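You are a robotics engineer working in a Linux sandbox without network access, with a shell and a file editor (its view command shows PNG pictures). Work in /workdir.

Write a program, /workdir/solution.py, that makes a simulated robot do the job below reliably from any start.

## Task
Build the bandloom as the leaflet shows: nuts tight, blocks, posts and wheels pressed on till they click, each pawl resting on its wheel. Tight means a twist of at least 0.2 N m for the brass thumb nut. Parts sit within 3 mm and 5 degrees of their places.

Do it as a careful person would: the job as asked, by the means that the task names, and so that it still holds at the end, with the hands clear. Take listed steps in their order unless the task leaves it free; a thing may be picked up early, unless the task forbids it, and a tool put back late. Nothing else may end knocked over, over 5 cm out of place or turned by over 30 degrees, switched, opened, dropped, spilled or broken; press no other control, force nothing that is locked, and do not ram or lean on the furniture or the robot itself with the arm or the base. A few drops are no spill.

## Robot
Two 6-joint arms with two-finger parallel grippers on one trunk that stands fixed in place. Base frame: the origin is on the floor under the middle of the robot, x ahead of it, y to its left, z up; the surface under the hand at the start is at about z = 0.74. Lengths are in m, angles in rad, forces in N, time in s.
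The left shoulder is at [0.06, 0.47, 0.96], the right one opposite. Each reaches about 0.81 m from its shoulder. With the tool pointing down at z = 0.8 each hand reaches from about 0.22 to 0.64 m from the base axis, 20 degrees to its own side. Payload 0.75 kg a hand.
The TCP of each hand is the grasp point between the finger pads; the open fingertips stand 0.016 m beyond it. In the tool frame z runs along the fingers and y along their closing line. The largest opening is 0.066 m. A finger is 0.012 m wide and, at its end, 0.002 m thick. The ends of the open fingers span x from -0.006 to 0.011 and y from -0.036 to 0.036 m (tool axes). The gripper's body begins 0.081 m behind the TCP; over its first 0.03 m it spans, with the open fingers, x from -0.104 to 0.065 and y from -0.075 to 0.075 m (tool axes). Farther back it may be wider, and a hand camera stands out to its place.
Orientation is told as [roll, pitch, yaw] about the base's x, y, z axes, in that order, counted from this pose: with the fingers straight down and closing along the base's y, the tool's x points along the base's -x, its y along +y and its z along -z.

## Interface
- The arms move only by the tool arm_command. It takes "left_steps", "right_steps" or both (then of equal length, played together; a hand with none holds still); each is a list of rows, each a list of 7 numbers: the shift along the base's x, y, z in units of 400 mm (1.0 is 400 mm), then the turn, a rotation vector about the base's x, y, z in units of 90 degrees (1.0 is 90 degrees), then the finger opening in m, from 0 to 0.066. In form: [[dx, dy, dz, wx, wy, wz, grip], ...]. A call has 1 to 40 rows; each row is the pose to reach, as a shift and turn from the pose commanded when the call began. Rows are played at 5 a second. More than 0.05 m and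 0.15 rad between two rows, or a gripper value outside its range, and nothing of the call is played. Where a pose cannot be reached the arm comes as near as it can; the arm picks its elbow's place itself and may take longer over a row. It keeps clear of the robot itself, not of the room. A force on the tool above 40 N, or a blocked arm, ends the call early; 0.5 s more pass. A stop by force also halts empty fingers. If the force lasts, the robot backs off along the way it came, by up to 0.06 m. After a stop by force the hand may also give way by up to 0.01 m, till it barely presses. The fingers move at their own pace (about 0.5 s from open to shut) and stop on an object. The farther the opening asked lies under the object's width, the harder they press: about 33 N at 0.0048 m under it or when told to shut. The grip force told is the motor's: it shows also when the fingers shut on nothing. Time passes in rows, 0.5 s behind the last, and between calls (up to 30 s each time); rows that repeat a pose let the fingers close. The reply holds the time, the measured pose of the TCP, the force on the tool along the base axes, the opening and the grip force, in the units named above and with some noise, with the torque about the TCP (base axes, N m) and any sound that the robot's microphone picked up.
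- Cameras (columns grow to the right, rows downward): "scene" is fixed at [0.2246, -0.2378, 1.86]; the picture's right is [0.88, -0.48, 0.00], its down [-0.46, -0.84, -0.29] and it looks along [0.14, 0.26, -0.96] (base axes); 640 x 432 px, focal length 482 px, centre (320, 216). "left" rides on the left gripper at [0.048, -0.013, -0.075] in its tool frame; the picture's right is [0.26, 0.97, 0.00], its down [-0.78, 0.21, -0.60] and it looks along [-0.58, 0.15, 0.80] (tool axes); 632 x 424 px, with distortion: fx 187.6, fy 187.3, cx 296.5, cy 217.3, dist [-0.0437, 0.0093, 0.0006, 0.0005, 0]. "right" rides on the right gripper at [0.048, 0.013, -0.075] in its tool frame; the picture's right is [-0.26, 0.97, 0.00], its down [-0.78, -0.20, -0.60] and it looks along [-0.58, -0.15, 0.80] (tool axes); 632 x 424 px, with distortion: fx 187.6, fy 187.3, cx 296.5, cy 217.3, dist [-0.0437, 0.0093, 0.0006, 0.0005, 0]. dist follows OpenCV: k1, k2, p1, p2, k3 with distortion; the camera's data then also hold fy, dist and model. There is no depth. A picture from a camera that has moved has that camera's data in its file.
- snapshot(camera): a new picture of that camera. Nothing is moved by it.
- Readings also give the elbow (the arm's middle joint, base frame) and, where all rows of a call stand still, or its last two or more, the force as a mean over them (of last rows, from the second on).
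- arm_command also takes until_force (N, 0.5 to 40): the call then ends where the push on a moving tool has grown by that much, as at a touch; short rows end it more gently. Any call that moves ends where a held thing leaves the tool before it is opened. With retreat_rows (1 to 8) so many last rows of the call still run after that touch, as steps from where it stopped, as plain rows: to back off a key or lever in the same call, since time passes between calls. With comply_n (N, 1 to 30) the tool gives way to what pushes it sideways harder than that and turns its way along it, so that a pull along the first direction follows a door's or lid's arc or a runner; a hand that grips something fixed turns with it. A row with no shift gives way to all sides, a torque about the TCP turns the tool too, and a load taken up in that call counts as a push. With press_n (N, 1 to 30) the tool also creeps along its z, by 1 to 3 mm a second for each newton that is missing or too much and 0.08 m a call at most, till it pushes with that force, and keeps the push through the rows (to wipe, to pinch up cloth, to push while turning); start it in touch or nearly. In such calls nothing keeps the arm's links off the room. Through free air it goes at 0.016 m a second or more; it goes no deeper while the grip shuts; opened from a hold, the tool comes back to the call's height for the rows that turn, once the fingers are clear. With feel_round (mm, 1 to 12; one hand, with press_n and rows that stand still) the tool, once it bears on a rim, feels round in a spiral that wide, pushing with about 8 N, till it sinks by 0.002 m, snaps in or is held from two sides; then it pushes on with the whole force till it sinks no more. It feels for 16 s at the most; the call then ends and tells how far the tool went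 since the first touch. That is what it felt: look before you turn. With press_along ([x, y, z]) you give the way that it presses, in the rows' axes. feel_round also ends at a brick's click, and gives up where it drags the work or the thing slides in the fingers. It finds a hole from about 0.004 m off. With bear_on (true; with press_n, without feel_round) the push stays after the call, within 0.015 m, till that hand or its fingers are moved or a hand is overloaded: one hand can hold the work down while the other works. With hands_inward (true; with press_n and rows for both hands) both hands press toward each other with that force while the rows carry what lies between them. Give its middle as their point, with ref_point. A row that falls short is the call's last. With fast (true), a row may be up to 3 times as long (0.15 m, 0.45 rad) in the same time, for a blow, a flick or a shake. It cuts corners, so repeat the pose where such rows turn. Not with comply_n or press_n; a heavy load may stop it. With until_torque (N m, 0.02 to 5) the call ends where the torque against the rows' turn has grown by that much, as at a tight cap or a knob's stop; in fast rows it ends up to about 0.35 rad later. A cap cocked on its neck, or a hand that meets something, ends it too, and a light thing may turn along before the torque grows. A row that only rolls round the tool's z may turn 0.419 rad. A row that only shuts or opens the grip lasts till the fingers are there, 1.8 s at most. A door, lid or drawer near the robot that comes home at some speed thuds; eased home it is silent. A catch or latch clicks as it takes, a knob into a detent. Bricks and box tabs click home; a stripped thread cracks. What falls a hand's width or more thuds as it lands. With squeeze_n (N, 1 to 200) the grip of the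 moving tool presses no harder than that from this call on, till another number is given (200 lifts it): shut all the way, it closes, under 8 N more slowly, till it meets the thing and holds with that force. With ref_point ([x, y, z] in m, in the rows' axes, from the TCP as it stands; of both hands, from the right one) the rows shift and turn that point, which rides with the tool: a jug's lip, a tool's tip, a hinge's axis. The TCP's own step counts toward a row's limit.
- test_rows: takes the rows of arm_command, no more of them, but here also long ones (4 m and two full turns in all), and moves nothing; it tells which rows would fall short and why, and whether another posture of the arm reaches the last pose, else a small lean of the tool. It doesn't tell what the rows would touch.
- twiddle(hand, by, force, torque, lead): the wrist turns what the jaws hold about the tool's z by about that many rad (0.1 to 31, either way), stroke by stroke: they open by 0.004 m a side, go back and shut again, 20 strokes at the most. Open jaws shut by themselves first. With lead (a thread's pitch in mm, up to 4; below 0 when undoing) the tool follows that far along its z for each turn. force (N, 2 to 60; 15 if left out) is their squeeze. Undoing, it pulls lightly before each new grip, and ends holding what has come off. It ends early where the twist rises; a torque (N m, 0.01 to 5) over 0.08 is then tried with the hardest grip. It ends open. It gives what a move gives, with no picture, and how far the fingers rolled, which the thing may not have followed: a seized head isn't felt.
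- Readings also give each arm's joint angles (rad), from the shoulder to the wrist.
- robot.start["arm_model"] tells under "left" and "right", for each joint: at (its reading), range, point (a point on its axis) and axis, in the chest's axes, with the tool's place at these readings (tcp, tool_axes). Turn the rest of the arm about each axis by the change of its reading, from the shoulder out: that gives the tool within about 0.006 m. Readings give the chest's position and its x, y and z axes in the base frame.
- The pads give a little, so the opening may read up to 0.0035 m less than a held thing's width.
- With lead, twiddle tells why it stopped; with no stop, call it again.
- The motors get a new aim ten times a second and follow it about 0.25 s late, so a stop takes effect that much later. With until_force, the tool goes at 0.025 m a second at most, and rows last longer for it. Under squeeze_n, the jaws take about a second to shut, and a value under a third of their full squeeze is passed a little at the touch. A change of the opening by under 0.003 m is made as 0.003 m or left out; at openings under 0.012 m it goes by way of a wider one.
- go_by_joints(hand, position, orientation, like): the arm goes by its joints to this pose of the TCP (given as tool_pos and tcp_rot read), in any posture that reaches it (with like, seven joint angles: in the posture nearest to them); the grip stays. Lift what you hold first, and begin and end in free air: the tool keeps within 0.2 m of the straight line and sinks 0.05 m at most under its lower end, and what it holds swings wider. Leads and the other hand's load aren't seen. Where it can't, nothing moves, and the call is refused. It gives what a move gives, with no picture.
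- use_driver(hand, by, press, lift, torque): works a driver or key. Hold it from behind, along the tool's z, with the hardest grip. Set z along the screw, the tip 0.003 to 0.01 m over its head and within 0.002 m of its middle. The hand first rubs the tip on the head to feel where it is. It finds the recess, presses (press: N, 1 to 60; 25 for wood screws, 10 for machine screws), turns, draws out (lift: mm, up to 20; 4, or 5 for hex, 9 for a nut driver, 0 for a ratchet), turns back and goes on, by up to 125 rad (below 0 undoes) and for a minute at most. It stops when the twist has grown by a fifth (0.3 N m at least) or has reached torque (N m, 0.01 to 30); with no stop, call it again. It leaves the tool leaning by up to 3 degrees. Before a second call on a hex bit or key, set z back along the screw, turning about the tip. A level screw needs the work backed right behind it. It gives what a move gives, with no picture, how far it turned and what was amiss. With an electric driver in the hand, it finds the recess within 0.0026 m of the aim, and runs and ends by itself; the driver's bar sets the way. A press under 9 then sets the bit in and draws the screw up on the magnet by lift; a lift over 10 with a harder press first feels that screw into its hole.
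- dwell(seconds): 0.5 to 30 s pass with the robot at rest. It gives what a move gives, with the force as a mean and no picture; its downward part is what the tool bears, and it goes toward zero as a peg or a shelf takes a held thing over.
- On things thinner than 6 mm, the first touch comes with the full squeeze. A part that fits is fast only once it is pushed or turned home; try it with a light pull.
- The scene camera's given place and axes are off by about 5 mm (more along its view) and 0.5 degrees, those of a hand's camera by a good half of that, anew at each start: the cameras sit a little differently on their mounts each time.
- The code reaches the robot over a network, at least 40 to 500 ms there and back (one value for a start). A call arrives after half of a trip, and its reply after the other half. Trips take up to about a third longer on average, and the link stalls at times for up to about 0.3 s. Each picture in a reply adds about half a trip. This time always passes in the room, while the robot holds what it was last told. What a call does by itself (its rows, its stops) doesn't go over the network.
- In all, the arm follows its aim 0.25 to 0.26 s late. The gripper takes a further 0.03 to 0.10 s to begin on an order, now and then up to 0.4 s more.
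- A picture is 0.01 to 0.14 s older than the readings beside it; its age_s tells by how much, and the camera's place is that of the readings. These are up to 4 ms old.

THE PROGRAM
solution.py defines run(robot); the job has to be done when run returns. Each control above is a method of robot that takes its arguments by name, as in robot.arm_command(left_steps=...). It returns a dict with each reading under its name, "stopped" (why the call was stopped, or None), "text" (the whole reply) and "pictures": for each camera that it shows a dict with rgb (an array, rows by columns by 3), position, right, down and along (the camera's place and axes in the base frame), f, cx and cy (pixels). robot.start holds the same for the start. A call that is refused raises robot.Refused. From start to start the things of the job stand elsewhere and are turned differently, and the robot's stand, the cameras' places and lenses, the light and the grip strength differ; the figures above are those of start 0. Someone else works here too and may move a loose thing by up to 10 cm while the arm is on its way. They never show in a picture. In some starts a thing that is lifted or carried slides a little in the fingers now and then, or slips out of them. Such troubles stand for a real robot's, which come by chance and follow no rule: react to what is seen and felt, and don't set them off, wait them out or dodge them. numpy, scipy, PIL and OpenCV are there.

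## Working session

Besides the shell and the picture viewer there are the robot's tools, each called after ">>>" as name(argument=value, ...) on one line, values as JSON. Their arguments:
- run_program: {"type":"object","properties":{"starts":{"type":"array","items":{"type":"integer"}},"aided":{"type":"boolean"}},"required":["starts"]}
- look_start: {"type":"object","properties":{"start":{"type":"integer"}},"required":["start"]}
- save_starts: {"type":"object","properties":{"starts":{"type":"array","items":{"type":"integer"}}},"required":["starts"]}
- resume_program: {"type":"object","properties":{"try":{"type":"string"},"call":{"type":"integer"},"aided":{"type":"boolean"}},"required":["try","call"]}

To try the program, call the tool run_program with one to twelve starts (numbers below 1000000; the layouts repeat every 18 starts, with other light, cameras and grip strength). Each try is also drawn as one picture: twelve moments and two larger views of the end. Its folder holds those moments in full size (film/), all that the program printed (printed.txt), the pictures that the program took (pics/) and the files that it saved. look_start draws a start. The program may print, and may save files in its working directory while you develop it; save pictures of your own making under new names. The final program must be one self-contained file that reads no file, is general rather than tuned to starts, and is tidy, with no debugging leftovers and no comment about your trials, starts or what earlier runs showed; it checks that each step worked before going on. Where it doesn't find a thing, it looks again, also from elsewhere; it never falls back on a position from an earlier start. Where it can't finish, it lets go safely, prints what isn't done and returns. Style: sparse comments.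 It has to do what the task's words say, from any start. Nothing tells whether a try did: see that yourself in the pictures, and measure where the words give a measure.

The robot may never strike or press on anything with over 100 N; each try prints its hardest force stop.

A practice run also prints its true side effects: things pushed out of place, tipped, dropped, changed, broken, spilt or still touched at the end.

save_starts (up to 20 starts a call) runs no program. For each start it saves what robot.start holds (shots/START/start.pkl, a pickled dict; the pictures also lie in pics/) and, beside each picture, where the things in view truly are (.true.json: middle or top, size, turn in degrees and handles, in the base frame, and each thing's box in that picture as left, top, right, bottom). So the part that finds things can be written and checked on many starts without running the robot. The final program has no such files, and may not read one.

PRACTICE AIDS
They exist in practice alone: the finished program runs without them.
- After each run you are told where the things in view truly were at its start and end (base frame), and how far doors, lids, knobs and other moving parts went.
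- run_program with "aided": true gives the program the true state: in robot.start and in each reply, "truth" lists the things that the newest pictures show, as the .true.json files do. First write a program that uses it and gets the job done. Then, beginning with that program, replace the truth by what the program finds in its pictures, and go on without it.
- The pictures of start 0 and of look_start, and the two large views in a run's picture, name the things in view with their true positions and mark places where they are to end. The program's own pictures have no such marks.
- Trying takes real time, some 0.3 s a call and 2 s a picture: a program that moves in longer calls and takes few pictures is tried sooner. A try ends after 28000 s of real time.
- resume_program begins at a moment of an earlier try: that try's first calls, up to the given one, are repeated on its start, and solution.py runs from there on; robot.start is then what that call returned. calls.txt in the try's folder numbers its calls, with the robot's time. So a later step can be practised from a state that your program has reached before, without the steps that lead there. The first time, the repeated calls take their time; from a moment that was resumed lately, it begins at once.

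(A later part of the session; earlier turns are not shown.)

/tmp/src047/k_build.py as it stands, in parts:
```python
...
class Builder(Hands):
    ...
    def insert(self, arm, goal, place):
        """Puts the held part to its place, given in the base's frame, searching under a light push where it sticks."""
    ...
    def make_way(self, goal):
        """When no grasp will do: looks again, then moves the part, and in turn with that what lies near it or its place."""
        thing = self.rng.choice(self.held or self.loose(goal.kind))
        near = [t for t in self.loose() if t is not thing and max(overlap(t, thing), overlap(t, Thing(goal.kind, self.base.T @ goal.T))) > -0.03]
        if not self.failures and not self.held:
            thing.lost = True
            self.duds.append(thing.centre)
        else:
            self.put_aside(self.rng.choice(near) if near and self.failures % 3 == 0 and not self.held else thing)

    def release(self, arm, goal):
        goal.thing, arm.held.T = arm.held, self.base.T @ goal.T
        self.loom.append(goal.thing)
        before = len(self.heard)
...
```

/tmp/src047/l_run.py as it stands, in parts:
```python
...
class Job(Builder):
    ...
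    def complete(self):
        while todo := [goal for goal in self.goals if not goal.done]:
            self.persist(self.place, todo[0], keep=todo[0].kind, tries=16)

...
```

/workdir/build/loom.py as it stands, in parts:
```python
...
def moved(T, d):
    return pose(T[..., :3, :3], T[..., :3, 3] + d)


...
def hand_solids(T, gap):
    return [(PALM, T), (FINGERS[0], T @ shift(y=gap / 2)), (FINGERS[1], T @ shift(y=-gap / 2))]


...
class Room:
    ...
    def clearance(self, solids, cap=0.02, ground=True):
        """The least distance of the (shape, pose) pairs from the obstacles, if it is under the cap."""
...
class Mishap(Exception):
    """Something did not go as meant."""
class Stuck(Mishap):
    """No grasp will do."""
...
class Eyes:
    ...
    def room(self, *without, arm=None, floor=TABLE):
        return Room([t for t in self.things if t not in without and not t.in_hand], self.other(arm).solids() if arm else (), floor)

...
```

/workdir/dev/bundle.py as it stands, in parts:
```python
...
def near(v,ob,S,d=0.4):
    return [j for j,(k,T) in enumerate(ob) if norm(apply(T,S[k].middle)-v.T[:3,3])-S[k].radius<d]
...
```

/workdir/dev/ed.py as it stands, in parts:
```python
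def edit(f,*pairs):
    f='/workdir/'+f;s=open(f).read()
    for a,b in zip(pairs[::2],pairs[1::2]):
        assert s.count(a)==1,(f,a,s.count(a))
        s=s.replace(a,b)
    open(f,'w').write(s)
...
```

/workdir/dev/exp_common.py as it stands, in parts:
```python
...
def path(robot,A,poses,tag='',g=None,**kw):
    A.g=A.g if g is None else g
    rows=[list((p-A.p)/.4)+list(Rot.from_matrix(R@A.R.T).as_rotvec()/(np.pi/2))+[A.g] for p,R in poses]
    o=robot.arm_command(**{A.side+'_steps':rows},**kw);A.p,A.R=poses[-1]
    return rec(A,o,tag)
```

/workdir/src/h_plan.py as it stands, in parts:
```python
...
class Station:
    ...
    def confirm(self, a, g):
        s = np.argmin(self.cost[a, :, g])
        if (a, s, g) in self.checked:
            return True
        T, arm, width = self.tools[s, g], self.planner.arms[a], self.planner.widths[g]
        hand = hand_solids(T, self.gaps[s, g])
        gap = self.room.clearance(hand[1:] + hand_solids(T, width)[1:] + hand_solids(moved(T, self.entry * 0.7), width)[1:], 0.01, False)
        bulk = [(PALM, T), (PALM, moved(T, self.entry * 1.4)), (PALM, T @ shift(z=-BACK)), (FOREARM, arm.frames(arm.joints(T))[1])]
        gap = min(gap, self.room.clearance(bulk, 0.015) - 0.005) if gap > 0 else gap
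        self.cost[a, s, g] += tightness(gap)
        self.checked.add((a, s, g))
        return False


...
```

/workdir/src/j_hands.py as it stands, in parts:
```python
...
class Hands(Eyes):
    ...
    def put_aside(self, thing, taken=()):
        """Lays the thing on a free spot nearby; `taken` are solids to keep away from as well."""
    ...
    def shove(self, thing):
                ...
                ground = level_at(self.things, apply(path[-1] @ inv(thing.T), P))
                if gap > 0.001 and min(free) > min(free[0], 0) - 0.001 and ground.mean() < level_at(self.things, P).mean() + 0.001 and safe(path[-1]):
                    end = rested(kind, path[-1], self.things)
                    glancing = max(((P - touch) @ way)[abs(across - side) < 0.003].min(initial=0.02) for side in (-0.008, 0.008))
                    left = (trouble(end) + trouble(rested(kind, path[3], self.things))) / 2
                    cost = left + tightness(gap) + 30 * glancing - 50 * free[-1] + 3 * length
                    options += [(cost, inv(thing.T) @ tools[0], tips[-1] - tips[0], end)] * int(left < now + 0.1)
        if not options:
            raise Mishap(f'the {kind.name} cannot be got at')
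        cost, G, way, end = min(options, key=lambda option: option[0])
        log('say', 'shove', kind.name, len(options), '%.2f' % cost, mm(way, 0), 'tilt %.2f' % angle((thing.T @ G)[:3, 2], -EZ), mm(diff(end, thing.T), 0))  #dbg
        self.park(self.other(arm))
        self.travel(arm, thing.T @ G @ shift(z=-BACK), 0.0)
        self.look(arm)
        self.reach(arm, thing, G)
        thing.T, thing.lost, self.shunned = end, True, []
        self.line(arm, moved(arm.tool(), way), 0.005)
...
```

```bash
cd /workdir; cat src/i_eyes.py
```

```text
# ---------------------------------------------------------------- moving about and looking

LEANS = [(0, 0, 0)] + [(t * np.cos(a), t * np.sin(a), 0) for t in (0.3, 0.6, 0.85) for a in np.arange(8) * PI / 4]
STANCES = (expm(LEANS)[:, None] @ ROUND[::2, :3, :3] @ DOWN).reshape(-1, 3, 3)
RESTING, HELD = (0.001, 0.001, 0.0004, 0.02, 0.02, 0.04), (0.0015, 0.0003, 0.0012, 0.02, 0.05, 0.02)
NEAR, FAR = np.array([0.24, -0.56]), np.array([0.77, 0.84])


class Mishap(Exception):
    """Something did not go as meant."""


class Stuck(Mishap):
    """No grasp will do."""


class Blocked(Mishap):
    """No route will do."""


class Eyes:
    """The arms with their cameras, and what is known of the table. The mat is the first of the things."""

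    def __init__(self, robot):
        self.robot, self.heard = robot, []
        self.arms = [Arm(robot, side, self.heard) for side in ('left', 'right')]
        self.things, self.loom, self.still, self.duds, self.scene = [], [], [], [], None
        self.rng, self.failures, self.trying, self.shunned = np.random.default_rng(0), 0, None, []

    @property
    def base(self):
        return self.loom[0]

    @property
    def held(self):
        return [arm.held for arm in self.arms if arm.held][:1]

    def other(self, arm):
        return self.arms[arm.sign > 0]

    def loose(self, kind=None):
        return [t for t in self.things if t.kind in ([kind] if kind else KINDS) and t not in self.loom and not t.in_hand]

    def room(self, *without, arm=None, floor=TABLE):
        return Room([t for t in self.things if t not in without and not t.in_hand], self.other(arm).solids() if arm else (), floor)

    def scenery(self):
        return self.things + [Thing(LIMBS[shape], T) for arm in self.arms for shape, T in [(RAIL, arm.tool())] + hand_solids(arm.tool(), arm.gap)[1:]]

    def check(self, arm):
        """After a move: notes where the held part is, and whether it is still there."""
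        thing = arm.held
        if thing:
            thing.T = arm.tool() @ arm.hold
            if arm.gap < 0.6 * arm.width or 'left the tool' in str(arm.stopped):
                thing.T = rested(thing.kind, thing.T, self.things)
                arm.held, arm.load, arm.stopped, thing.in_hand, thing.lost = None, 0.0, 'empty', False, True
                raise Mishap(f'the {thing.kind.name} slipped out')
        if arm.stopped:
            raise Mishap(f'the {arm.side} arm stopped: {arm.stopped}')

    def travel(self, arm, T, grip=None, floor=TABLE, first=False):
        """Takes the tool to T; unless this arm has to go first, the other one makes way if need be."""
        arm.bias, arm.unsure, arm.watching, arm.gap = np.eye(4), True, False, arm.gap if grip is None else grip
        path = route(arm, arm.joints(T), self.room(arm=arm, floor=floor))
        if path is None and not first:
            self.park(self.other(arm), first=True)
            return self.travel(arm, T, grip, floor, True)
        if path is None:
            raise Blocked(f'no way for the {arm.side} arm')
        arm.glide(path, grip=grip)
        self.check(arm)
        if norm((arm.tool() - T)[:3, 3]) > 0.009 and norm(arm.force) < 12:
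            log('say', 'ADRIFT', arm.side, mm(diff(arm.tool(), T)))  #dbg
            arm.aim, arm.adrift = arm.q + arm.lead(arm.q, 0), 1.0
            self.line(arm, T)

    def line(self, arm, T, speed=0.01, **how):
        arm.glide(list(arm.joints(between(arm.tool(), T, np.array([0.5, 1])))), speed, **how)
        self.check(arm)

    def settle(self, arm, T, tolerance=0.0008, tries=3):
        arm.settle(arm.joints(T), tolerance, tries)
        self.check(arm)

    def park(self, arm, floor=TABLE, first=False):
        T = pose(expm(-1.1 * arm.sign * EZ) @ DOWN, (0.18, 0.23 * arm.sign, 1.0))
        if not arm.held and norm(arm.tool()[:3, 3] - T[:3, 3]) > 0.03:
            self.travel(arm, T, None, floor, first)
        if not arm.held and arm.adrift:
            arm.go_by_joints(arm.joints(T))

    def overview(self):
        """A picture from the scene camera."""
        view = View(self.robot.snapshot(camera='scene')['pictures']['scene'])
        view.T = self.scene.T if self.scene else view.T
        view.cover([solid for arm in self.arms for solid in arm.solids()])
        return view

    def tour(self, arm, spots, count, height, seen=None, variety=0.3, face=EZ):
        """Pictures of the spots from so many places, with the hand above the height; `seen` adds up how well each was shown."""
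        seen, views = np.zeros(len(spots)) if seen is None else seen, []
        hand = np.concatenate([apply(T, shape.corners) for shape, T in hand_solids(np.eye(4), WIDEST)])
        R, own = STANCES[self.rng.integers(len(STANCES), size=4000)], spots[np.argsort(-arm.sign * spots[:, 1])[:len(spots) * 3 // 5 + 1]]
        xy = own[self.rng.integers(len(own), size=len(R)), :2] + self.rng.normal(0.06 * face[:2], 0.04, (len(R), 2))
        T = pose(R, np.c_[xy, height + 0.02 - (R[:, 2] @ hand.T).min(1) + self.rng.exponential(0.03, len(R)) * (height < 0.82)])
        T = T[(slack(arm.joints(T)) > 0.08) & (T[:, 0, 3] > 0.24)][:1200]
        shown, rays = arm.shows(T, spots)
        far = np.linalg.norm(rays, axis=2)
        worth = shown * (0.02 - rays @ face).clip(0) / far * (0.2 / far.clip(0.12)) ** 2 * min(1, len(spots) / 100 + 0.2)
        room, q, novelty = self.room(arm=arm), arm.joints(T), np.full(len(T), 1.5)
        self.park(self.other(arm))
        while len(views) < count and novelty.any():
            i = np.argmax((1 - np.exp(-worth)) @ np.exp(-seen) * novelty ** variety + 1e-9 * novelty)
            novelty[i] = 0
            if room.clearance(hand_solids(T[i], WIDEST), 0.025) >= 0.025:
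                self.travel(arm, T[i], WIDEST, height)
                views.append(arm.snapshot())
                seen += worth[i] * views[-1].open_to(spots, [t.solid for t in self.loom])
                novelty = np.minimum(novelty, np.linalg.norm((q - q[i]) * (1, 1, 1, 1, 1.3, 0.5), axis=1))
        self.park(arm, height)
        return views

    def survey(self):
        """Finds the mat and the base, calibrates the arms by them, and finds the parts."""
        for arm in self.arms:
            arm.go_by_joints(arm.joints(pose(expm(-1.1 * arm.sign * EZ) @ DOWN, (0.18, 0.23 * arm.sign, 1.0))))
        scene = self.scene = self.overview()
        mat, plate, leaflet = find_layout([scene])
        self.things = [mat, leaflet]
        spots = apply(mat.T, grid(np.arange(-0.17, 0.18, 0.04), np.arange(-0.43, 0.46, 0.04), [0.005]))
        seen, views = np.zeros(len(spots)), []
        for arm in self.arms:
            own = self.tour(arm, spots, 6, 0.86, seen, 1)
            fit_mount(arm, own)
            align_roughly(arm, [arm.locate(v) for v in own], scene, mat, plate)
            views += own
        mat, plate, _ = find_layout([scene] + [v.arm.locate(v) for v in views])
        for sigmas in ((9, 8, 7, 6, 5, 4), (4, 3, 3, 2, 2, 1.5)):
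            calibrate(self.arms, [v.arm.locate(v) for v in views], scene, [mat, plate], [plate], sigmas)
        log('say', 'survey fits %.2f %.2f' % (rate(mat, views, [plate]), rate(plate, views, [])))  #dbg
        if min(rate(mat, views, [plate]), rate(plate, views, [])) < 0.47:
            raise Mishap('the pictures do not agree on the mat and the base')
        self.loom = [max((Thing(BASE, T) for T in plate.T @ HALF_TURN), key=lambda base: rate(base, views, []))]
        self.things = [mat, leaflet, self.base] + [Thing(kind, mat.T @ T) for kind, T in FITTINGS]
        spots = apply(mat.T, grid(np.arange(-0.21, 0.24, 0.04), np.arange(-0.53, 0.66, 0.04), [0.005]))
        spots = spots[level_at(self.things, spots) < MAT + 0.005]
        seen = np.zeros(len(spots))
        views += self.tour(self.arms[1], spots[spots[:, 1] < mat.T[1, 3] + 0.1], 8, 0.835)
        views += self.tour(self.arms[0], spots[spots[:, 1] > mat.T[1, 3] - 0.1], 5, 0.86)
        for sigmas in ((3, 2, 2, 1.5, 1.2, 1), (3, 2.5, 2, 1.5, 1.5, 1.2)):
            calibrate(self.arms, views, scene, [mat, self.base] + [t for t in self.loose() if t.fit > 0.52], self.things, sigmas)
            for thing, (_, T) in zip(self.things[3:], FITTINGS):
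                thing.T = mat.T @ T
            self.things = [t for t in self.things if t.merit > 0.05]
            for thing in self.loose():
                refine(thing, best_views(views + [scene], thing, self.things, 6)[0], self.things)
            find(KINDS[1:], views + [scene], self.things, NEAR, FAR)
        for thing in self.loose():
            thing.lost = thing.merit < 0.04
        if self.lacking():
            self.search(self.lacking())
        self.still = self.loose()
        log('survey', self, views)  #dbg

    def find_loom(self, view, reach):
        """Seeks the loom within the reach of where it was, and moves it if it fits clearly better elsewhere."""
        def fitted(motion):
            loom = [Thing(t.kind, motion @ t.T) for t in self.loom]
            count, fit = adjust([(view, t) for t in loom[:3]], [loom], spread(FLAT), (4, 3, 2, 2, 1.5, 1.2), others + loom)[2].T
            return count @ fit / (count.sum() + 20), loom

        centre, others = pose(p=self.base.T[:3, 3]), [t for t in self.scenery() if t not in self.loom]
        step = 0.012 if hasattr(view, 'arm') else reach
        motions = (pose(p=box_of(reach, step))[:, None] @ centre @ turn(EZ, np.arange(-7, 8) * reach) @ inv(centre)).reshape(-1, 4, 4)
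        shifts = box_of(step / 2, 0.003)
        i, j = best_of(sum(edge_scores(view, t.shape, motions @ t.T, shifts, 3, 80) for t in self.loom[:3]))
        (kept, near), (fit, far) = fitted(np.eye(4)), fitted(moved(motions[i], shifts[j]))
        loom = far if fit > kept + 0.05 else near
        log('say', '  loom fit %.2f %.2f' % (kept, fit), mm(diff(loom[0].T, self.base.T)))  #dbg
        if hasattr(view, 'arm') or abs(loom[0].T - self.base.T)[:2].max(0) @ (0.15, 0, 0, 1) > 0.004:
            for thing, found in zip(self.loom, loom):
                thing.T = found.T

    def marks(self, views, free=()):
        return [t for t in self.things if t.kind in (SHEET, BASE) or t in free or t.kind in KINDS and not t.in_hand and not t.lost
                and min(norm(t.centre - v.T[:3, 3]) for v in views) < 0.12 + t.shape.radius]

    def align(self, views, *free):
        """Fits the views, the loom and the free things to one another. Returns how well the loom fits."""
        marks = self.marks(views, free)
        prior = spread(*[(0.0015, 0.006)] * len(views), (0.001, 0.001, 0.0002, 0.001, 0.001, 0.005), *[RESTING] * len(free))
        fits = adjust([(v, t) for t in marks for v in views], [[v] for v in views] + [self.loom] + [[t] for t in free], prior,
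                      (3, 2.5, 2, 1.5, 1.2, 1), self.scenery())[2].reshape(len(marks), len(views), 2)
        for thing, (count, fit) in zip(marks, np.swapaxes(fits, 1, 2)):
            thing.fit = count @ fit / (count.sum() + 8)
        log('look', self, views, marks)  #dbg
        count, fit = fits[[t in self.loom[:3] for t in marks]].reshape(-1, 2).T
        log('say', '  loom %d %.2f' % (count.sum(), count @ fit / (count.sum() + 1)))  #dbg
        return (count @ fit + 30) / (count.sum() + 30)

    def watch(self, arm, tools):
        """Takes the idle hand to where it sees the held part from another side, and is clear of the working arm at these poses."""
        idle, shape, n = self.other(arm), arm.held.shape, 15000
        room = Room([t for t in self.things if not t.in_hand], [solid for U in tools for solid in arm.solids(arm.joints(U))])
        P = apply(tools[1] @ arm.hold, self.rng.choice(shape.skin(shape.radius / 5), 40))
        R = expm(self.rng.normal(0, (0.7, 0.7, 0), (n, 3))) @ expm(self.rng.uniform(-PI, PI, (n, 1)) * EZ) @ DOWN
        spots = apply(idle.eye(), unit(self.rng.uniform((-0.8, -0.7, 1), (0.8, 0.7, 1), (n, 3))) * self.rng.uniform(0.11, 0.3, (n, 1)))
        T = pose(R, P.mean(0) - (R @ spots[..., None])[..., 0])
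        T = T[(slack(idle.joints(T)) > 0.1) & (T[:, 2, 2] < -0.2) & (T[:, 0, 3] > 0.22)]
        outline = apply(T, np.r_[PALM_POINTS, grid([0], (-0.04, 0.04), (-0.03, 0.016))])
        gaps = KDTree(room.middles).query(outline, distance_upper_bound=0.05)[0]
        T = T[np.minimum(gaps, outline[..., 2] - MAT).min(1) > 0.036]
        shown, rays = idle.shows(T, P)
        worth = shown * np.sum(np.cross(unit(rays), unit(P - (tools[1] @ arm.eye())[:3, 3])) ** 2, -1) / np.sum(rays ** 2, -1).clip(0.02)
        screens = [t.solid for t in self.loom if overlap(t, arm.held) > -0.15] + arm.solids(arm.joints(tools[1]))[1:-1]
        best = 2.0, None
        for i in np.argsort(-worth.mean(1))[:150]:
            if worth[i].mean() > best[0]:
                hidden = np.any([screen.hides(apply(inv(U), P), apply(inv(U), P[0] - rays[i, 0]), -0.001) for screen, U in screens], 0)
                merit = np.mean(worth[i] * ~hidden)
                if merit > best[0] and room.clearance(hand_solids(T[i], WIDEST) + idle.solids(idle.joints(T[i]))[-2:-1], 0.025) >= 0.025:
                    best = merit, T[i]
        log('say', '  watch', len(T), '%.1f' % best[0], best[1] is not None and (mm(apply(best[1], idle.eye()[:3, 3]) - P.mean(0), 0), 'lean %.2f' % angle(best[1][:3, 2], -EZ)))  #dbg
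        if best[1] is not None:
            with contextlib.suppress(Blocked):
                self.travel(idle, best[1], WIDEST, first=True)
                view = self.picture(idle)
                before = view.T
                idle.watching = orient(view, self.loom, self.scenery()) > 0.42
                idle.bias = view.T @ inv(before)

    def picture(self, arm):
        """A picture from the hand's camera, with what the other arm hides marked in it."""
        view = arm.snapshot()
        view.cover([solid for solid in self.other(arm).solids() if solid[0] in (PALM, FOREARM)])
        return view

    def look(self, arm, *free):
        """Takes pictures, and corrects by them where the hand is, the free things, and the part in the hand."""
        views = [self.picture(a) for a in (arm, self.other(arm)) if a is arm or a.watching]
        before = [t.T for t in views + list(free)]
        if arm.unsure:
            orient(views[0], self.marks(views[:1], free), self.scenery())
            arm.unsure = False
        if self.align(views, *free) < 0.42:
            for t, T in zip(views + list(free), before):
                t.T = T
            self.find_loom(views[0], 0.024)
            self.align(views, *free)
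        for view, T in zip(views, before):
            view.arm.bias = view.T @ inv(T) @ view.arm.bias
        for thing in free:
            sharpen(thing, views, self.scenery(), spread(RESTING))
        if arm.held:
            self.look_in_hand(arm, views)
        return views

    def look_in_hand(self, arm, views):
        """Fits the held part to the views; if they do not bear it out, tries how it may have slid in the fingers."""
        def possible(found):
            return found.shape.distance(apply(inv(found.T) @ tool, [TIP - 0.005 * EZ]))[0] < 0.005 and max(overlap(found, t) for t in self.loom) < 0.004

        thing, tool, scenery, sigmas = arm.held, arm.tool(), self.scenery(), (6, 5, 4, 3, 2, 1.5, 1.2, 1)
        R, T = tool[:3, :3], tool @ arm.hold
        motion = np.block([[R, np.cross(R.T, apply(T, thing.kind.centre) - apply(tool, TIP)).T], [0 * R, R]])
        if thing.kind is HEDDLE:
            # The hand's own camera looks along the heddle and cannot tell where it is held.
            motion[:3] -= 0.8 * np.outer(T[:3, 0], T[:3, 0]) @ motion[:3]
            T = lengthwise(fitted(thing, T, views, scenery, motion @ spread(HELD) @ motion.T), views, [t for t in scenery if t is not thing]) if views[1:] else T
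        prior = motion @ spread(HELD) @ motion.T
        found = fitted(thing, T, views, scenery, prior, sigmas)
        if found.fit < 0.57:
            turns = grid((0, -0.2, 0.2) if thing.kind.round or thing.kind is PAWL else (0,), np.arange(-0.64, 0.65, 0.08), [0])
            poses = tool @ pose(expm(turns), TIP) @ pose(p=-TIP) @ arm.hold
            shifts = grid(np.arange(-5, 6), [0], np.arange(-5, 6)) * 0.0025 @ R.T
            scores = sum(edge_scores(view, thing.shape, poses, shifts, 3, 80) for view in views)
            slid = [fitted(thing, moved(poses[i], shifts[np.argmax(scores[i])]), views, scenery, prior, sigmas) for i in np.argsort(-scores.max(1))[:5]]
            found = fittest([found] + [t for t in slid if t.fit > found.fit + 0.12 / len(views) and possible(t)])
        thing.T, thing.fit = thing.kind.nearest(found.T, T), found.fit
        sharpen(thing, views, scenery, prior)
        log('hold', self, views, diff(inv(tool) @ thing.T, arm.hold), thing.fit)  #dbg
        arm.hold = inv(tool) @ thing.T

    def lacking(self):
        return [kind for kind in KINDS if sum(t.kind is kind for t in self.things) < kind.count]

    def gather(self, lo, hi, count, height, level=MAT + 0.02, marks=None, face=EZ):
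        """About so many pictures of the level between two corners, from the way it faces, each arm taking those on its side."""
        spots, views = grid(*[np.linspace(a, b, int((b - a) / 0.04) + 2) for a, b in zip(lo, hi)], [level]), []
        for arm in self.arms:
            side = (spots[:, 1] - 0.03) * arm.sign
            own = spots[side > -0.08 if hi[1] - lo[1] > 0.15 else np.full(len(side), side.mean() > 0)]
            views += self.tour(arm, own, int(np.ceil(count * len(own) / len(spots))), height, face=face) if len(own) else []
        for view in views:
            orient(view, marks or self.marks([view]), self.things)
        return views

    def search(self, kinds):
        """Looks over the whole table for the lacking parts of these kinds; a doubtful find has to bear a closer look."""
        views = self.gather(NEAR, FAR, 12, MAT + 0.1) + [self.overview()]
        for _ in range(3):
            known = len(self.things)
            find(kinds, views, self.things, NEAR - 0.05, FAR + 0.05, 0.3, self.duds)
            log('say', 'search', [(t.kind.name, t.centre, round(t.merit, 2)) for t in self.things[known:]])  #dbg
            refuted = [t.centre for t in self.things[known:] if t.merit < 0.04 and not self.refind(t, 1)]
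            self.duds = self.duds + refuted * 2 if refuted or self.things[known:] else []
            if not refuted:
                return

    def refind(self, thing, stages=2):
        """Seeks a lost thing where it was, then farther round; till then it stays an obstacle. Tells whether it was found."""
        kind, views, options, others = thing.kind, [], [], [t for t in self.things if t is not thing]
        for reach, count, doubt, level in ((0.02, 4, 0, thing.centre[2]), (0.11, 5, 0.1, MAT + 0.02))[:stages]:
            lo, hi = (np.clip(thing.centre[:2] + sign * (reach + kind.shape.radius / 2), NEAR, FAR) for sign in (-1, 1))
            views += self.gather(lo, hi, count, level + 0.055 + kind.shape.radius / 4, level)
            more, marks = others[:], [t for t in self.marks(views) if t is not thing]
            find([kind], views + [self.overview()], more, lo - 0.05, hi + 0.05, doubt, self.duds)
            options = more[len(others):] + seek_near(thing, views, others, marks, max(0.47 - 0.007 * self.failures, 0.4))
            log('say', 'refind', kind.name, reach, [(t.centre, round(t.fit, 2), round(t.merit, 2)) for t in options])  #dbg
            if options:
                break
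        self.things = others + [fittest(options)] if options else others
        return bool(options)

    def follow_mat(self):
        """If the mat has slid, moves it with all that rests on it."""
        mat = self.things[0]
        found = fitted(mat, mat.T, [self.scene], self.things, spread(FLAT), (6, 4, 3, 2, 1.5, 1.2))
        if found.fit > 0.55 and not alike(SHEET, found.T, mat.T, 0.0018):
            log('say', '  mat slid', mm(diff(found.T, mat.T)))  #dbg
            motion = found.T @ inv(mat.T)
            for thing in [t for t in self.things if not t.in_hand and level_at([mat], t.centre) > TABLE]:
                thing.T = motion @ thing.T

    def take_stock(self):
        """With both hands out of the way, sees what has moved since the last time, and finds whatever is lost."""
        def tones_at(view, P):
            return tones(sample(cv2.blur(view.rgb, (2, 2)), view.project(P))) / (0.14, 0.1, 0.35)

        for arm in sorted(self.arms, key=lambda arm: not arm.watching):
            self.park(arm)
        old, self.scene, before = self.scene, self.overview(), {t: t.T for t in self.still}
        self.follow_mat()
        self.find_loom(self.scene, 0.04)
        for thing in [t for t in self.loose() if t in before]:
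            P, Q = (apply(T, thing.shape.skin(0.004)) for T in (thing.T, before[thing]))
            shown = self.scene.open_to(P, in_front(old, thing, self.things)) & old.open_to(Q)
            if shown.any() and np.mean(abs(tones_at(self.scene, P[shown]) - tones_at(old, Q[shown])).max(1) > 1) > 0.45:
                thing.lost = True
        for thing in [t for t in self.loose() if t.lost and not self.held]:
            log('say', 'lost', thing.kind.name, thing.centre)  #dbg
            if not self.refind(thing):
                self.search([thing.kind])
        self.still = self.loose()
```

```bash
cd /workdir; python - <<'E'
import sys; sys.path.insert(0,'dev')
from ed import *
edit('src/h_plan.py',"""        hand = hand_solids(T, self.gaps[s, g])
        gap = self.room.clearance(hand[1:] + hand_solids(T, width)[1:] + hand_solids(moved(T, self.entry * 0.7), width)[1:], 0.01, False)
""","""        holding = [finger for share in (0, 0.7, 1.4) for finger in hand_solids(moved(T, self.entry * share), width)[1:]]
        gap = self.room.clearance(hand_solids(T, self.gaps[s, g])[1:] + holding, 0.01, False)
""")
edit('src/k_build.py',"""        if not self.failures and not self.held:
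            thing.lost = True
            self.duds.append(thing.centre)
        else:
            self.put_aside(self.rng.choice(near) if near and self.failures % 3 == 0 and not self.held else thing)
""","""        if not self.failures and not self.held:
            thing.lost = True
            return self.duds.append(thing.centre)
        self.rng.shuffle(near)
        for other in [thing] + near[:2] if self.failures % 3 else near[:2] + [thing]:
            with contextlib.suppress(Stuck):
                if other in self.held or not self.held:
                    return self.put_aside(other)
""")
edit('src/j_hands.py',"raise Mishap(f'the {kind.name} cannot be got at')","raise Stuck(f'the {kind.name} cannot be got at')")
edit('src/l_run.py',"tries=16","tries=20")
E
grep -n "does not come tight" runs/050_start*/trace.txt | head; cat dev/seg.sh
```

```text
runs/050_start67/trace.txt:160:[251] MISHAP the nut does not come tight
runs/050_start73/trace.txt:223:[327] MISHAP the nut does not come tight
runs/050_start73/trace.txt:309:[548] MISHAP the nut does not come tight
runs/050_start74/trace.txt:209:[299] MISHAP the nut does not come tight
runs/050_start74/trace.txt:299:[547] MISHAP the nut does not come tight
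runs/050_start76/trace.txt:254:[365] MISHAP the nut does not come tight
#!/bin/bash
# seg.sh RUN START a b [width]
awk -v a=$3 -v b=$4 '{n=substr($1,2)+0; if(substr($1,1,1)=="[" && n>=a && n<=b) print}' /workdir/runs/$(printf %03d $1)_start$2/trace.txt | grep -v "  loom [0-9]\|== checkpoint" | sed -e 's/array(//g; s/np.float64//g; s/  */ /g' | cut -c1-${5:-120}
```

```bash
cd /workdir; dev/seg.sh 50 67 205 275 110; echo; dev/seg.sh 50 73 290 350 110; echo; dev/seg.sh 50 74 262 320 110; echo;  dev/seg.sh 50 76 330 385 110
```

```text
[206] seen -0.3 -0.5 0.1 -34.4 5.2 -2.7 fit 0.70
[209] close left nut miss 0.7 0.5 -0.2 1.2 3.7 8.2 gap 24.1 25.0 33.2
[211] hold -2.1 -1.3 0.2 12.6 -8.6 0.1 fit 0.72
[211] plan nut 0.3 ['L24']
[213] orient 0.63 0.63 42 -0.1 0.6 0.2 -0.1 1.6 1.3
[213] hold 0.0 0.1 0.3 3.9 16.5 0.2 fit 0.71
[213] watch 80 9.7 ('5 -247 102', 'lean 1.02')
[215] orient 0.65 0.65 58 1.1 0.6 -1.0 3.6 2.0 3.7
[218] hold -0.2 0.0 0.3 2.2 -15.4 -0.1 fit 0.70 0.61 0.48
[222] hover -0.4 -0.2 13.3 -0.6 1.5 -2.2
[223] tap 0.5 1.3 9.9 5.9 -0.3 3.2 [-1.7 1.3 4.2]
[224] tap 0.8 2.4 9.7 9.1 -8.5 3.4 [ 0.4 -1.1 7.8]
[227] hold 0.0 0.1 -0.1 -3.2 -4.0 -0.1 fit 0.74 0.66 0.51
[227] spiral -0.2 0.0 6.2 14.7 3.8 0.7 [ 4.5 -1.5 -1.1]
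[228] tap -0.8 -0.5 5.8 5.2 -0.8 1.0 [-6.2 3.2 2.4]
[230] hold 0.2 -0.0 -0.3 -6.3 12.8 0.1 fit 0.74 0.65 0.51
[230] in -0.3 -0.0 6.3 -0.7 11.7 1.3
[234] sight 2 0.72
[234] placed -0.3 0.4 6.0 -18.0 3.2 0.0 nut
[234] approach left 0.06 [0 0 0] 0 19 30
[237] orient 0.74 0.74 57 -2.3 -0.8 -0.5 -0.8 -6.5 2.6
[251] sight 1 0.65
[251] placed -1.0 -0.5 4.4 -1.8 -10.0 0.0 nut
[251] MISHAP the nut does not come tight
[254] loom fit 0.76 0.76 2.1 1.3 0.1 0.1 0.1 -4.7
[263] orient 0.70 0.70 33 -2.1 -0.7 -0.2 3.6 -8.7 3.4
[263] orient 0.71 0.71 38 -0.8 -1.0 -0.1 1.4 -2.5 -1.3
[263] orient 0.73 0.73 40 -1.0 -0.5 -0.3 2.4 -4.1 -1.0
[263] orient 0.74 0.74 32 -0.6 -1.5 0.2 4.9 -3.6 -0.3
[263] sight 4 0.75
[263] placed -0.6 0.1 5.6 23.8 -15.5 0.0 nut
[263] approach left 0.05 [0 0 0] 0 19 30
[265] orient 0.74 0.74 58 0.5 -0.3 -0.4 -1.2 0.2 -1.5

[292] hold -1.7 0.3 0.1 0.3 0.7 0.0 fit 0.69 0.64 0.43
[292] spiral -0.5 0.1 6.2 4.0 -1.1 1.0 [ 4.3 -3.3 -2.7]
[293] tap -0.9 -0.0 5.8 4.9 -3.9 3.3 [-4. 3. 8.2]
[295] hold -0.0 -0.0 0.0 -2.7 -0.3 0.2 fit 0.69 0.65 0.43
[295] in -0.5 0.2 6.1 6.6 -2.8 1.9
[299] sight 2 0.68
[299] placed -0.5 0.3 6.0 6.4 26.7 0.0 nut
[299] approach left 0.06 [0 0 0] 0 19 30
[302] orient 0.73 0.73 58 -1.1 -1.1 -0.0 -4.1 -0.9 5.4
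[316] sight 1 0.67
[316] placed -1.8 -2.7 2.2 -63.8 15.6 0.0 nut
[327] orient 0.70 0.70 50 -1.8 -1.7 0.3 0.5 2.0 6.0
[327] orient 0.68 0.69 39 -3.1 -1.1 -0.6 -1.5 -6.4 5.1
[327] orient 0.68 0.68 44 -3.7 -1.4 0.3 1.8 -5.7 2.5
[327] orient 0.64 0.64 27 -3.8 -2.3 0.5 10.0 -5.4 8.3
[327] sight 4 0.73
[327] placed -0.8 -0.9 6.0 -9.2 2.5 0.0 nut
[327] MISHAP the nut does not come tight
[328] loom fit 0.78 0.76 2.1 0.8 0.1 0.0 0.1 -5.8
[337] orient 0.71 0.71 49 -1.0 -0.9 0.3 0.9 -6.2 2.2
[337] orient 0.71 0.71 50 -0.8 -1.2 0.2 3.6 -4.9 -0.2
[337] orient 0.69 0.69 32 -1.7 -1.2 -0.8 7.4 -6.1 1.6
[337] orient 0.71 0.71 35 -1.7 -0.3 -0.7 0.7 -7.8 0.3
[337] sight 4 0.76
[337] placed -0.5 -0.7 6.2 -2.1 -11.5 0.0 nut
[337] approach left 0.08 [0 0 0] 0 19 30
[339] orient 0.72 0.72 59 0.6 0.2 -0.2 -5.7 1.2 0.4

[263] hold -0.6 0.1 0.9 0.8 -43.5 1.0 fit 0.69 0.57 0.56
[267] hover 0.9 1.1 13.3 3.3 -3.9 1.5
[268] tap 1.6 1.7 10.7 11.3 -6.6 -0.8 [ 1.5 -1.1 1.6]
[271] hold 0.1 0.1 -0.1 2.1 17.2 -0.4 fit 0.68 0.58 0.57
[271] spiral 3.2 0.1 10.6 14.1 -23.6 -4.6 [-7.3 3.8 6.2]
[272] tap 2.0 1.1 10.5 11.4 -8.9 -0.0 [-2. -0.1 3.8]
[275] hold 0.0 -0.0 0.2 16.1 23.9 -0.7 fit 0.68 0.59 0.58
[275] spiral -0.2 -0.3 6.7 25.7 -20.3 2.0 [ 5. -1.8 -1.5]
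[276] tap -1.1 0.8 6.4 10.1 -1.6 -3.5 [-3.3 3.9 4. ]
[278] hold 0.0 -0.0 -0.0 -13.7 -5.6 0.3 fit 0.67 0.59 0.59
[278] in 0.1 0.4 6.6 -2.6 1.4 -3.7
[282] sight 2 0.68
[282] placed -0.4 0.2 6.1 1.1 -4.1 0.0 nut
[282] approach left 0.06 [0 0 0] 0 19 30
[285] orient 0.70 0.70 61 -1.9 3.7 -0.7 -5.7 -4.4 1.7
[299] sight 1 0.67
[299] placed -1.3 -1.4 3.6 -45.4 21.8 0.0 nut
[299] MISHAP the nut does not come tight
[302] loom fit 0.80 0.79 0.4 0.1 0.1 0.1 0.2 -4.7
[313] orient 0.69 0.69 50 0.6 -1.5 -0.1 0.7 1.9 4.6
[313] orient 0.65 0.65 34 -1.5 -0.2 0.4 -3.7 -5.9 0.5
[313] orient 0.66 0.66 46 -0.2 -0.6 0.8 -1.4 -1.3 3.6
[313] orient 0.69 0.69 67 -1.7 -0.7 0.6 -1.6 -7.5 -0.1
[313] sight 4 0.73
[313] placed -0.3 -0.4 6.5 -36.6 -9.3 0.0 nut
[313] approach left 0.09 [0 0 0] 0 19 30
[315] orient 0.72 0.72 65 -0.4 -0.7 -0.3 -2.5 -1.2 0.3

[330] tap 1.2 1.2 9.9 8.6 -9.7 -3.6 [-1.4 1.7 7.2]
[333] orient 0.69 0.69 40 -0.0 -0.0 -0.3 -0.4 -0.5 0.9
[333] hold 0.1 -0.1 -0.2 7.1 6.6 -0.1 fit 0.67 0.58 0.50
[337] hover -1.1 -1.8 11.8 -5.4 2.9 0.0
[338] tap -0.6 0.8 9.1 3.2 -1.0 7.5 [-2.2 1.3 3.9]
[341] hold 0.0 0.1 0.2 10.4 6.0 -0.2 fit 0.68 0.63 0.48
[341] spiral -0.7 0.3 6.0 -12.8 -4.7 1.2 [ 2.5 -2.4 -1.4]
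[342] tap -1.5 0.3 5.6 0.9 -0.5 5.2 [-4.1 3.5 8.8]
[344] hold 0.1 -0.0 -0.2 19.5 -6.4 -0.8 fit 0.69 0.62 0.49
[344] in -0.7 0.3 6.0 -3.0 -20.6 4.3
[348] sight 2 0.66
[348] placed -1.1 0.4 6.2 -14.6 21.8 0.0 nut
[348] approach left 0.06 [0 0 0] 0 19 30
[351] orient 0.77 0.77 63 -0.7 1.4 0.1 -4.5 0.5 0.1
[365] sight 1 0.64
[365] placed -1.4 -0.1 4.7 15.9 6.8 0.0 nut
[365] MISHAP the nut does not come tight
[368] loom fit 0.72 0.73 0.3 -2.2 0.1 0.2 -0.0 -5.0
[378] orient 0.70 0.70 34 -1.9 -0.7 0.3 -0.9 -4.6 3.5
[378] orient 0.74 0.74 40 -0.8 -0.1 0.4 -4.3 -2.0 1.2
[378] orient 0.74 0.75 44 -0.8 -0.5 0.2 0.1 -3.2 0.1
[378] orient 0.74 0.74 42 -0.2 -0.3 0.6 -1.1 0.7 2.4
[378] sight 4 0.71
[378] placed -0.7 0.2 5.8 -0.7 -27.3 0.0 nut
[378] approach left 0.05 [0 0 0] 0 19 30
[380] orient 0.77 0.77 63 -0.3 -0.5 -0.1 -3.0 0.3 0.5
```

```bash
cd /workdir; sed -n '237,252p' runs/050_start67/calls.txt | cut -c1-200; cat dev/harness.py | head -80; ls runs/050_start67 | head -20
```

```text
237 649.2 s snapshot
238 652.2 s arm_command
239 652.4 s snapshot
240 654.1 s arm_command
241 657.4 s arm_command
242 657.7 s snapshot
243 660.4 s arm_command
244 662.4 s arm_command
245 664.3 s arm_command
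246 666.3 s arm_command
247 667.8 s arm_command
248 669.4 s arm_command
249 671.4 s arm_command
250 673.7 s arm_command
251 674.0 s snapshot
252 681.6 s arm_command
# dev harness: call counting, checkpoints, overlays
import io, traceback, glob
sys.path.insert(0,'/workdir/dev')
def mm(x,k=1): return ' '.join('%.*f'%(k,v*1e3) for v in np.ravel(x))
OUT=open('trace.txt','a')
def say(*a): print('[%d]'%Proxy.n,*a,file=OUT,flush=True)
class Proxy:
    n=0;last=None
    def __init__(s,r): s.r=r;s.start=r.start;s.Refused=r.Refused
    def __getattr__(s,name):
        f=getattr(s.r,name)
        def call(**k):
            Proxy.n+=1
            if Proxy.n>LIMIT: raise Halt('call limit')
            try: out=f(**k)
            except s.Refused as e: say('REFUSED',name,str(e)[:200]);raise
            if 'left_tool_pos' in out:
                Proxy.last=(Proxy.n,key(out))
                extra=[l for l in out['text'].splitlines() if not any(l.startswith(p) for p in ('clock','left_','right_','chest','left joints allow','right joints allow')) and 'joints allow' not in l]
                if extra or out['stopped']: say('  >>',name,out['stopped'] or '',' / '.join(l for l in extra if l!=out['stopped'])[:700])
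            return out
        return call
def key(r): return '%.1f_%s'%(r['clock'],'_'.join('%.4f'%x for x in np.r_[r['left_tool_pos'][:2],r['right_tool_pos'][:2]]))
NAMED={k.name+str(i):k for i,k in enumerate(KINDS+[SHEET,LEAFLET,PLATE]+[k for k,_ in FITTINGS])}
NAMED.update({'shape'+n:k.shape for n,k in list(NAMED.items())})
class Halt(BaseException): pass
LIMIT=3000
class Out(pickle.Pickler):
    def persistent_id(s,o):
        if isinstance(o,Proxy): return 'robot'
        if isinstance(o,(Kind,Shape)): return next(n for n,k in NAMED.items() if k is o)
    def reducer_override(s,o):
        if isinstance(o,np.random.Generator): return np.random.default_rng,(int(o.bit_generator.state['state']['state']%1000),)
        if isinstance(o,View): o.maps={}
        if isinstance(o,type) and o.__module__==View.__module__: return str,('cls:'+o.__name__,)
        if type(o).__module__==View.__module__ and not isinstance(o,type) and not callable(o): return getattr,(Maker,type(o).__name__),o.__dict__
        return NotImplemented
class _Maker:
    def __getattr__(s,n): c=globals()[n];return c.__new__(c)
    def __reduce__(s): raise
Maker=_Maker()
Out.persistent_id0=Out.persistent_id
Out.persistent_id=lambda s,o:'maker' if o is Maker else s.persistent_id0(o)
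def dump(o,path):
    with open(path,'wb') as f: Out(f).dump(o)
def undump(path,robot=None):
    class In(pickle.Unpickler):
        def persistent_load(s,n): return robot if n=='robot' else Maker if n=='maker' else NAMED[n]
    return In(open(path,'rb')).load()
def checkpoint(job,what=''):
    os.makedirs('/workdir/dev/ck',exist_ok=True)
    dump((Proxy.last[0],job),'/workdir/dev/ck/%s.pkl'%Proxy.last[1]);say('== checkpoint',Proxy.last[0],what,'cpu %.0f'%time.process_time())
def on_hold(job,views,d,f):
    say('  hold',mm(d),'fit %.2f'%f,*(['%.2f'%rate(copy.copy(job.held[0]),[v],[t for t in job.scenery() if not t.in_hand]) for v in views] if len(views)>1 else []));on_look(job,views,[])
def on_look(job,views,marks):
    views[0].second=views[1:]
    dump((job,views[0]),'look%04d.pkl'%Proxy.n) if KEEP else 0
    views[0].second=[]
KEEP=True
def on_survey(job,views):
    dump((job,views),'survey.pkl')
    say(' '.join('%s %s'%(k.name[:3],','.join('%d'%(100*t.merit) for t in job.things if t.kind is k)+'-'*(k.count-sum(t.kind is k for t in job.things))) for k in KINDS[1:]))
def on_mishap(e):
    say('MISHAP',e) if isinstance(e,Mishap) else say('MISHAP BUG',traceback.format_exc()[-700:])
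    on_mishap.n=getattr(on_mishap,'n',0)+1
    if on_mishap.n>36: raise Halt('mishaps')
def on_review(job,goal,views):
    if goal is job.goals[0]: dump((job,views),'review.pkl')
    if goal.kind not in (PAWL,BOBBIN,HEDDLE): job.sight(goal,views);goal.thing.T=job.base.T@goal.T
HOOKS.update(mishap=on_mishap,review=on_review,look=on_look,survey=on_survey,checkpoint=checkpoint,say=say,hold=on_hold)
def begin(robot,cls):
    robot=Proxy(robot)
    if robot.start['clock']>0:
        num=lambda k:np.array(k.split('_'),float)*(.01,1,1,1,1)
        f=min(sorted(glob.glob('/workdir/dev/ck/*.pkl'),key=os.path.getmtime)[::-1],key=lambda f:round(abs(num(os.path.basename(f)[:-4])-num(key(robot.start)))@(3,1,1,1,1),3))
        assert abs(num(os.path.basename(f)[:-4])-num(key(robot.start))).max()<.03,(f,key(robot.start))
        n,job=undump(f,robot);Proxy.n=n;Proxy.last=(n,key(robot.start))
        job.__class__=cls
        for a in job.arms: a.read(robot.start)
        job.heard.clear()
calls.txt
film
film.png
log.pkl
look0077.pkl
look0079.pkl
look0087.pkl
look0089.pkl
look0093.pkl
look0097.pkl
look0109.pkl
look0114.pkl
look0116.pkl
look0122.pkl
look0124.pkl
look0129.pkl
look0139.pkl
look0142.pkl
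look0146.pkl
look0152.pkl
```

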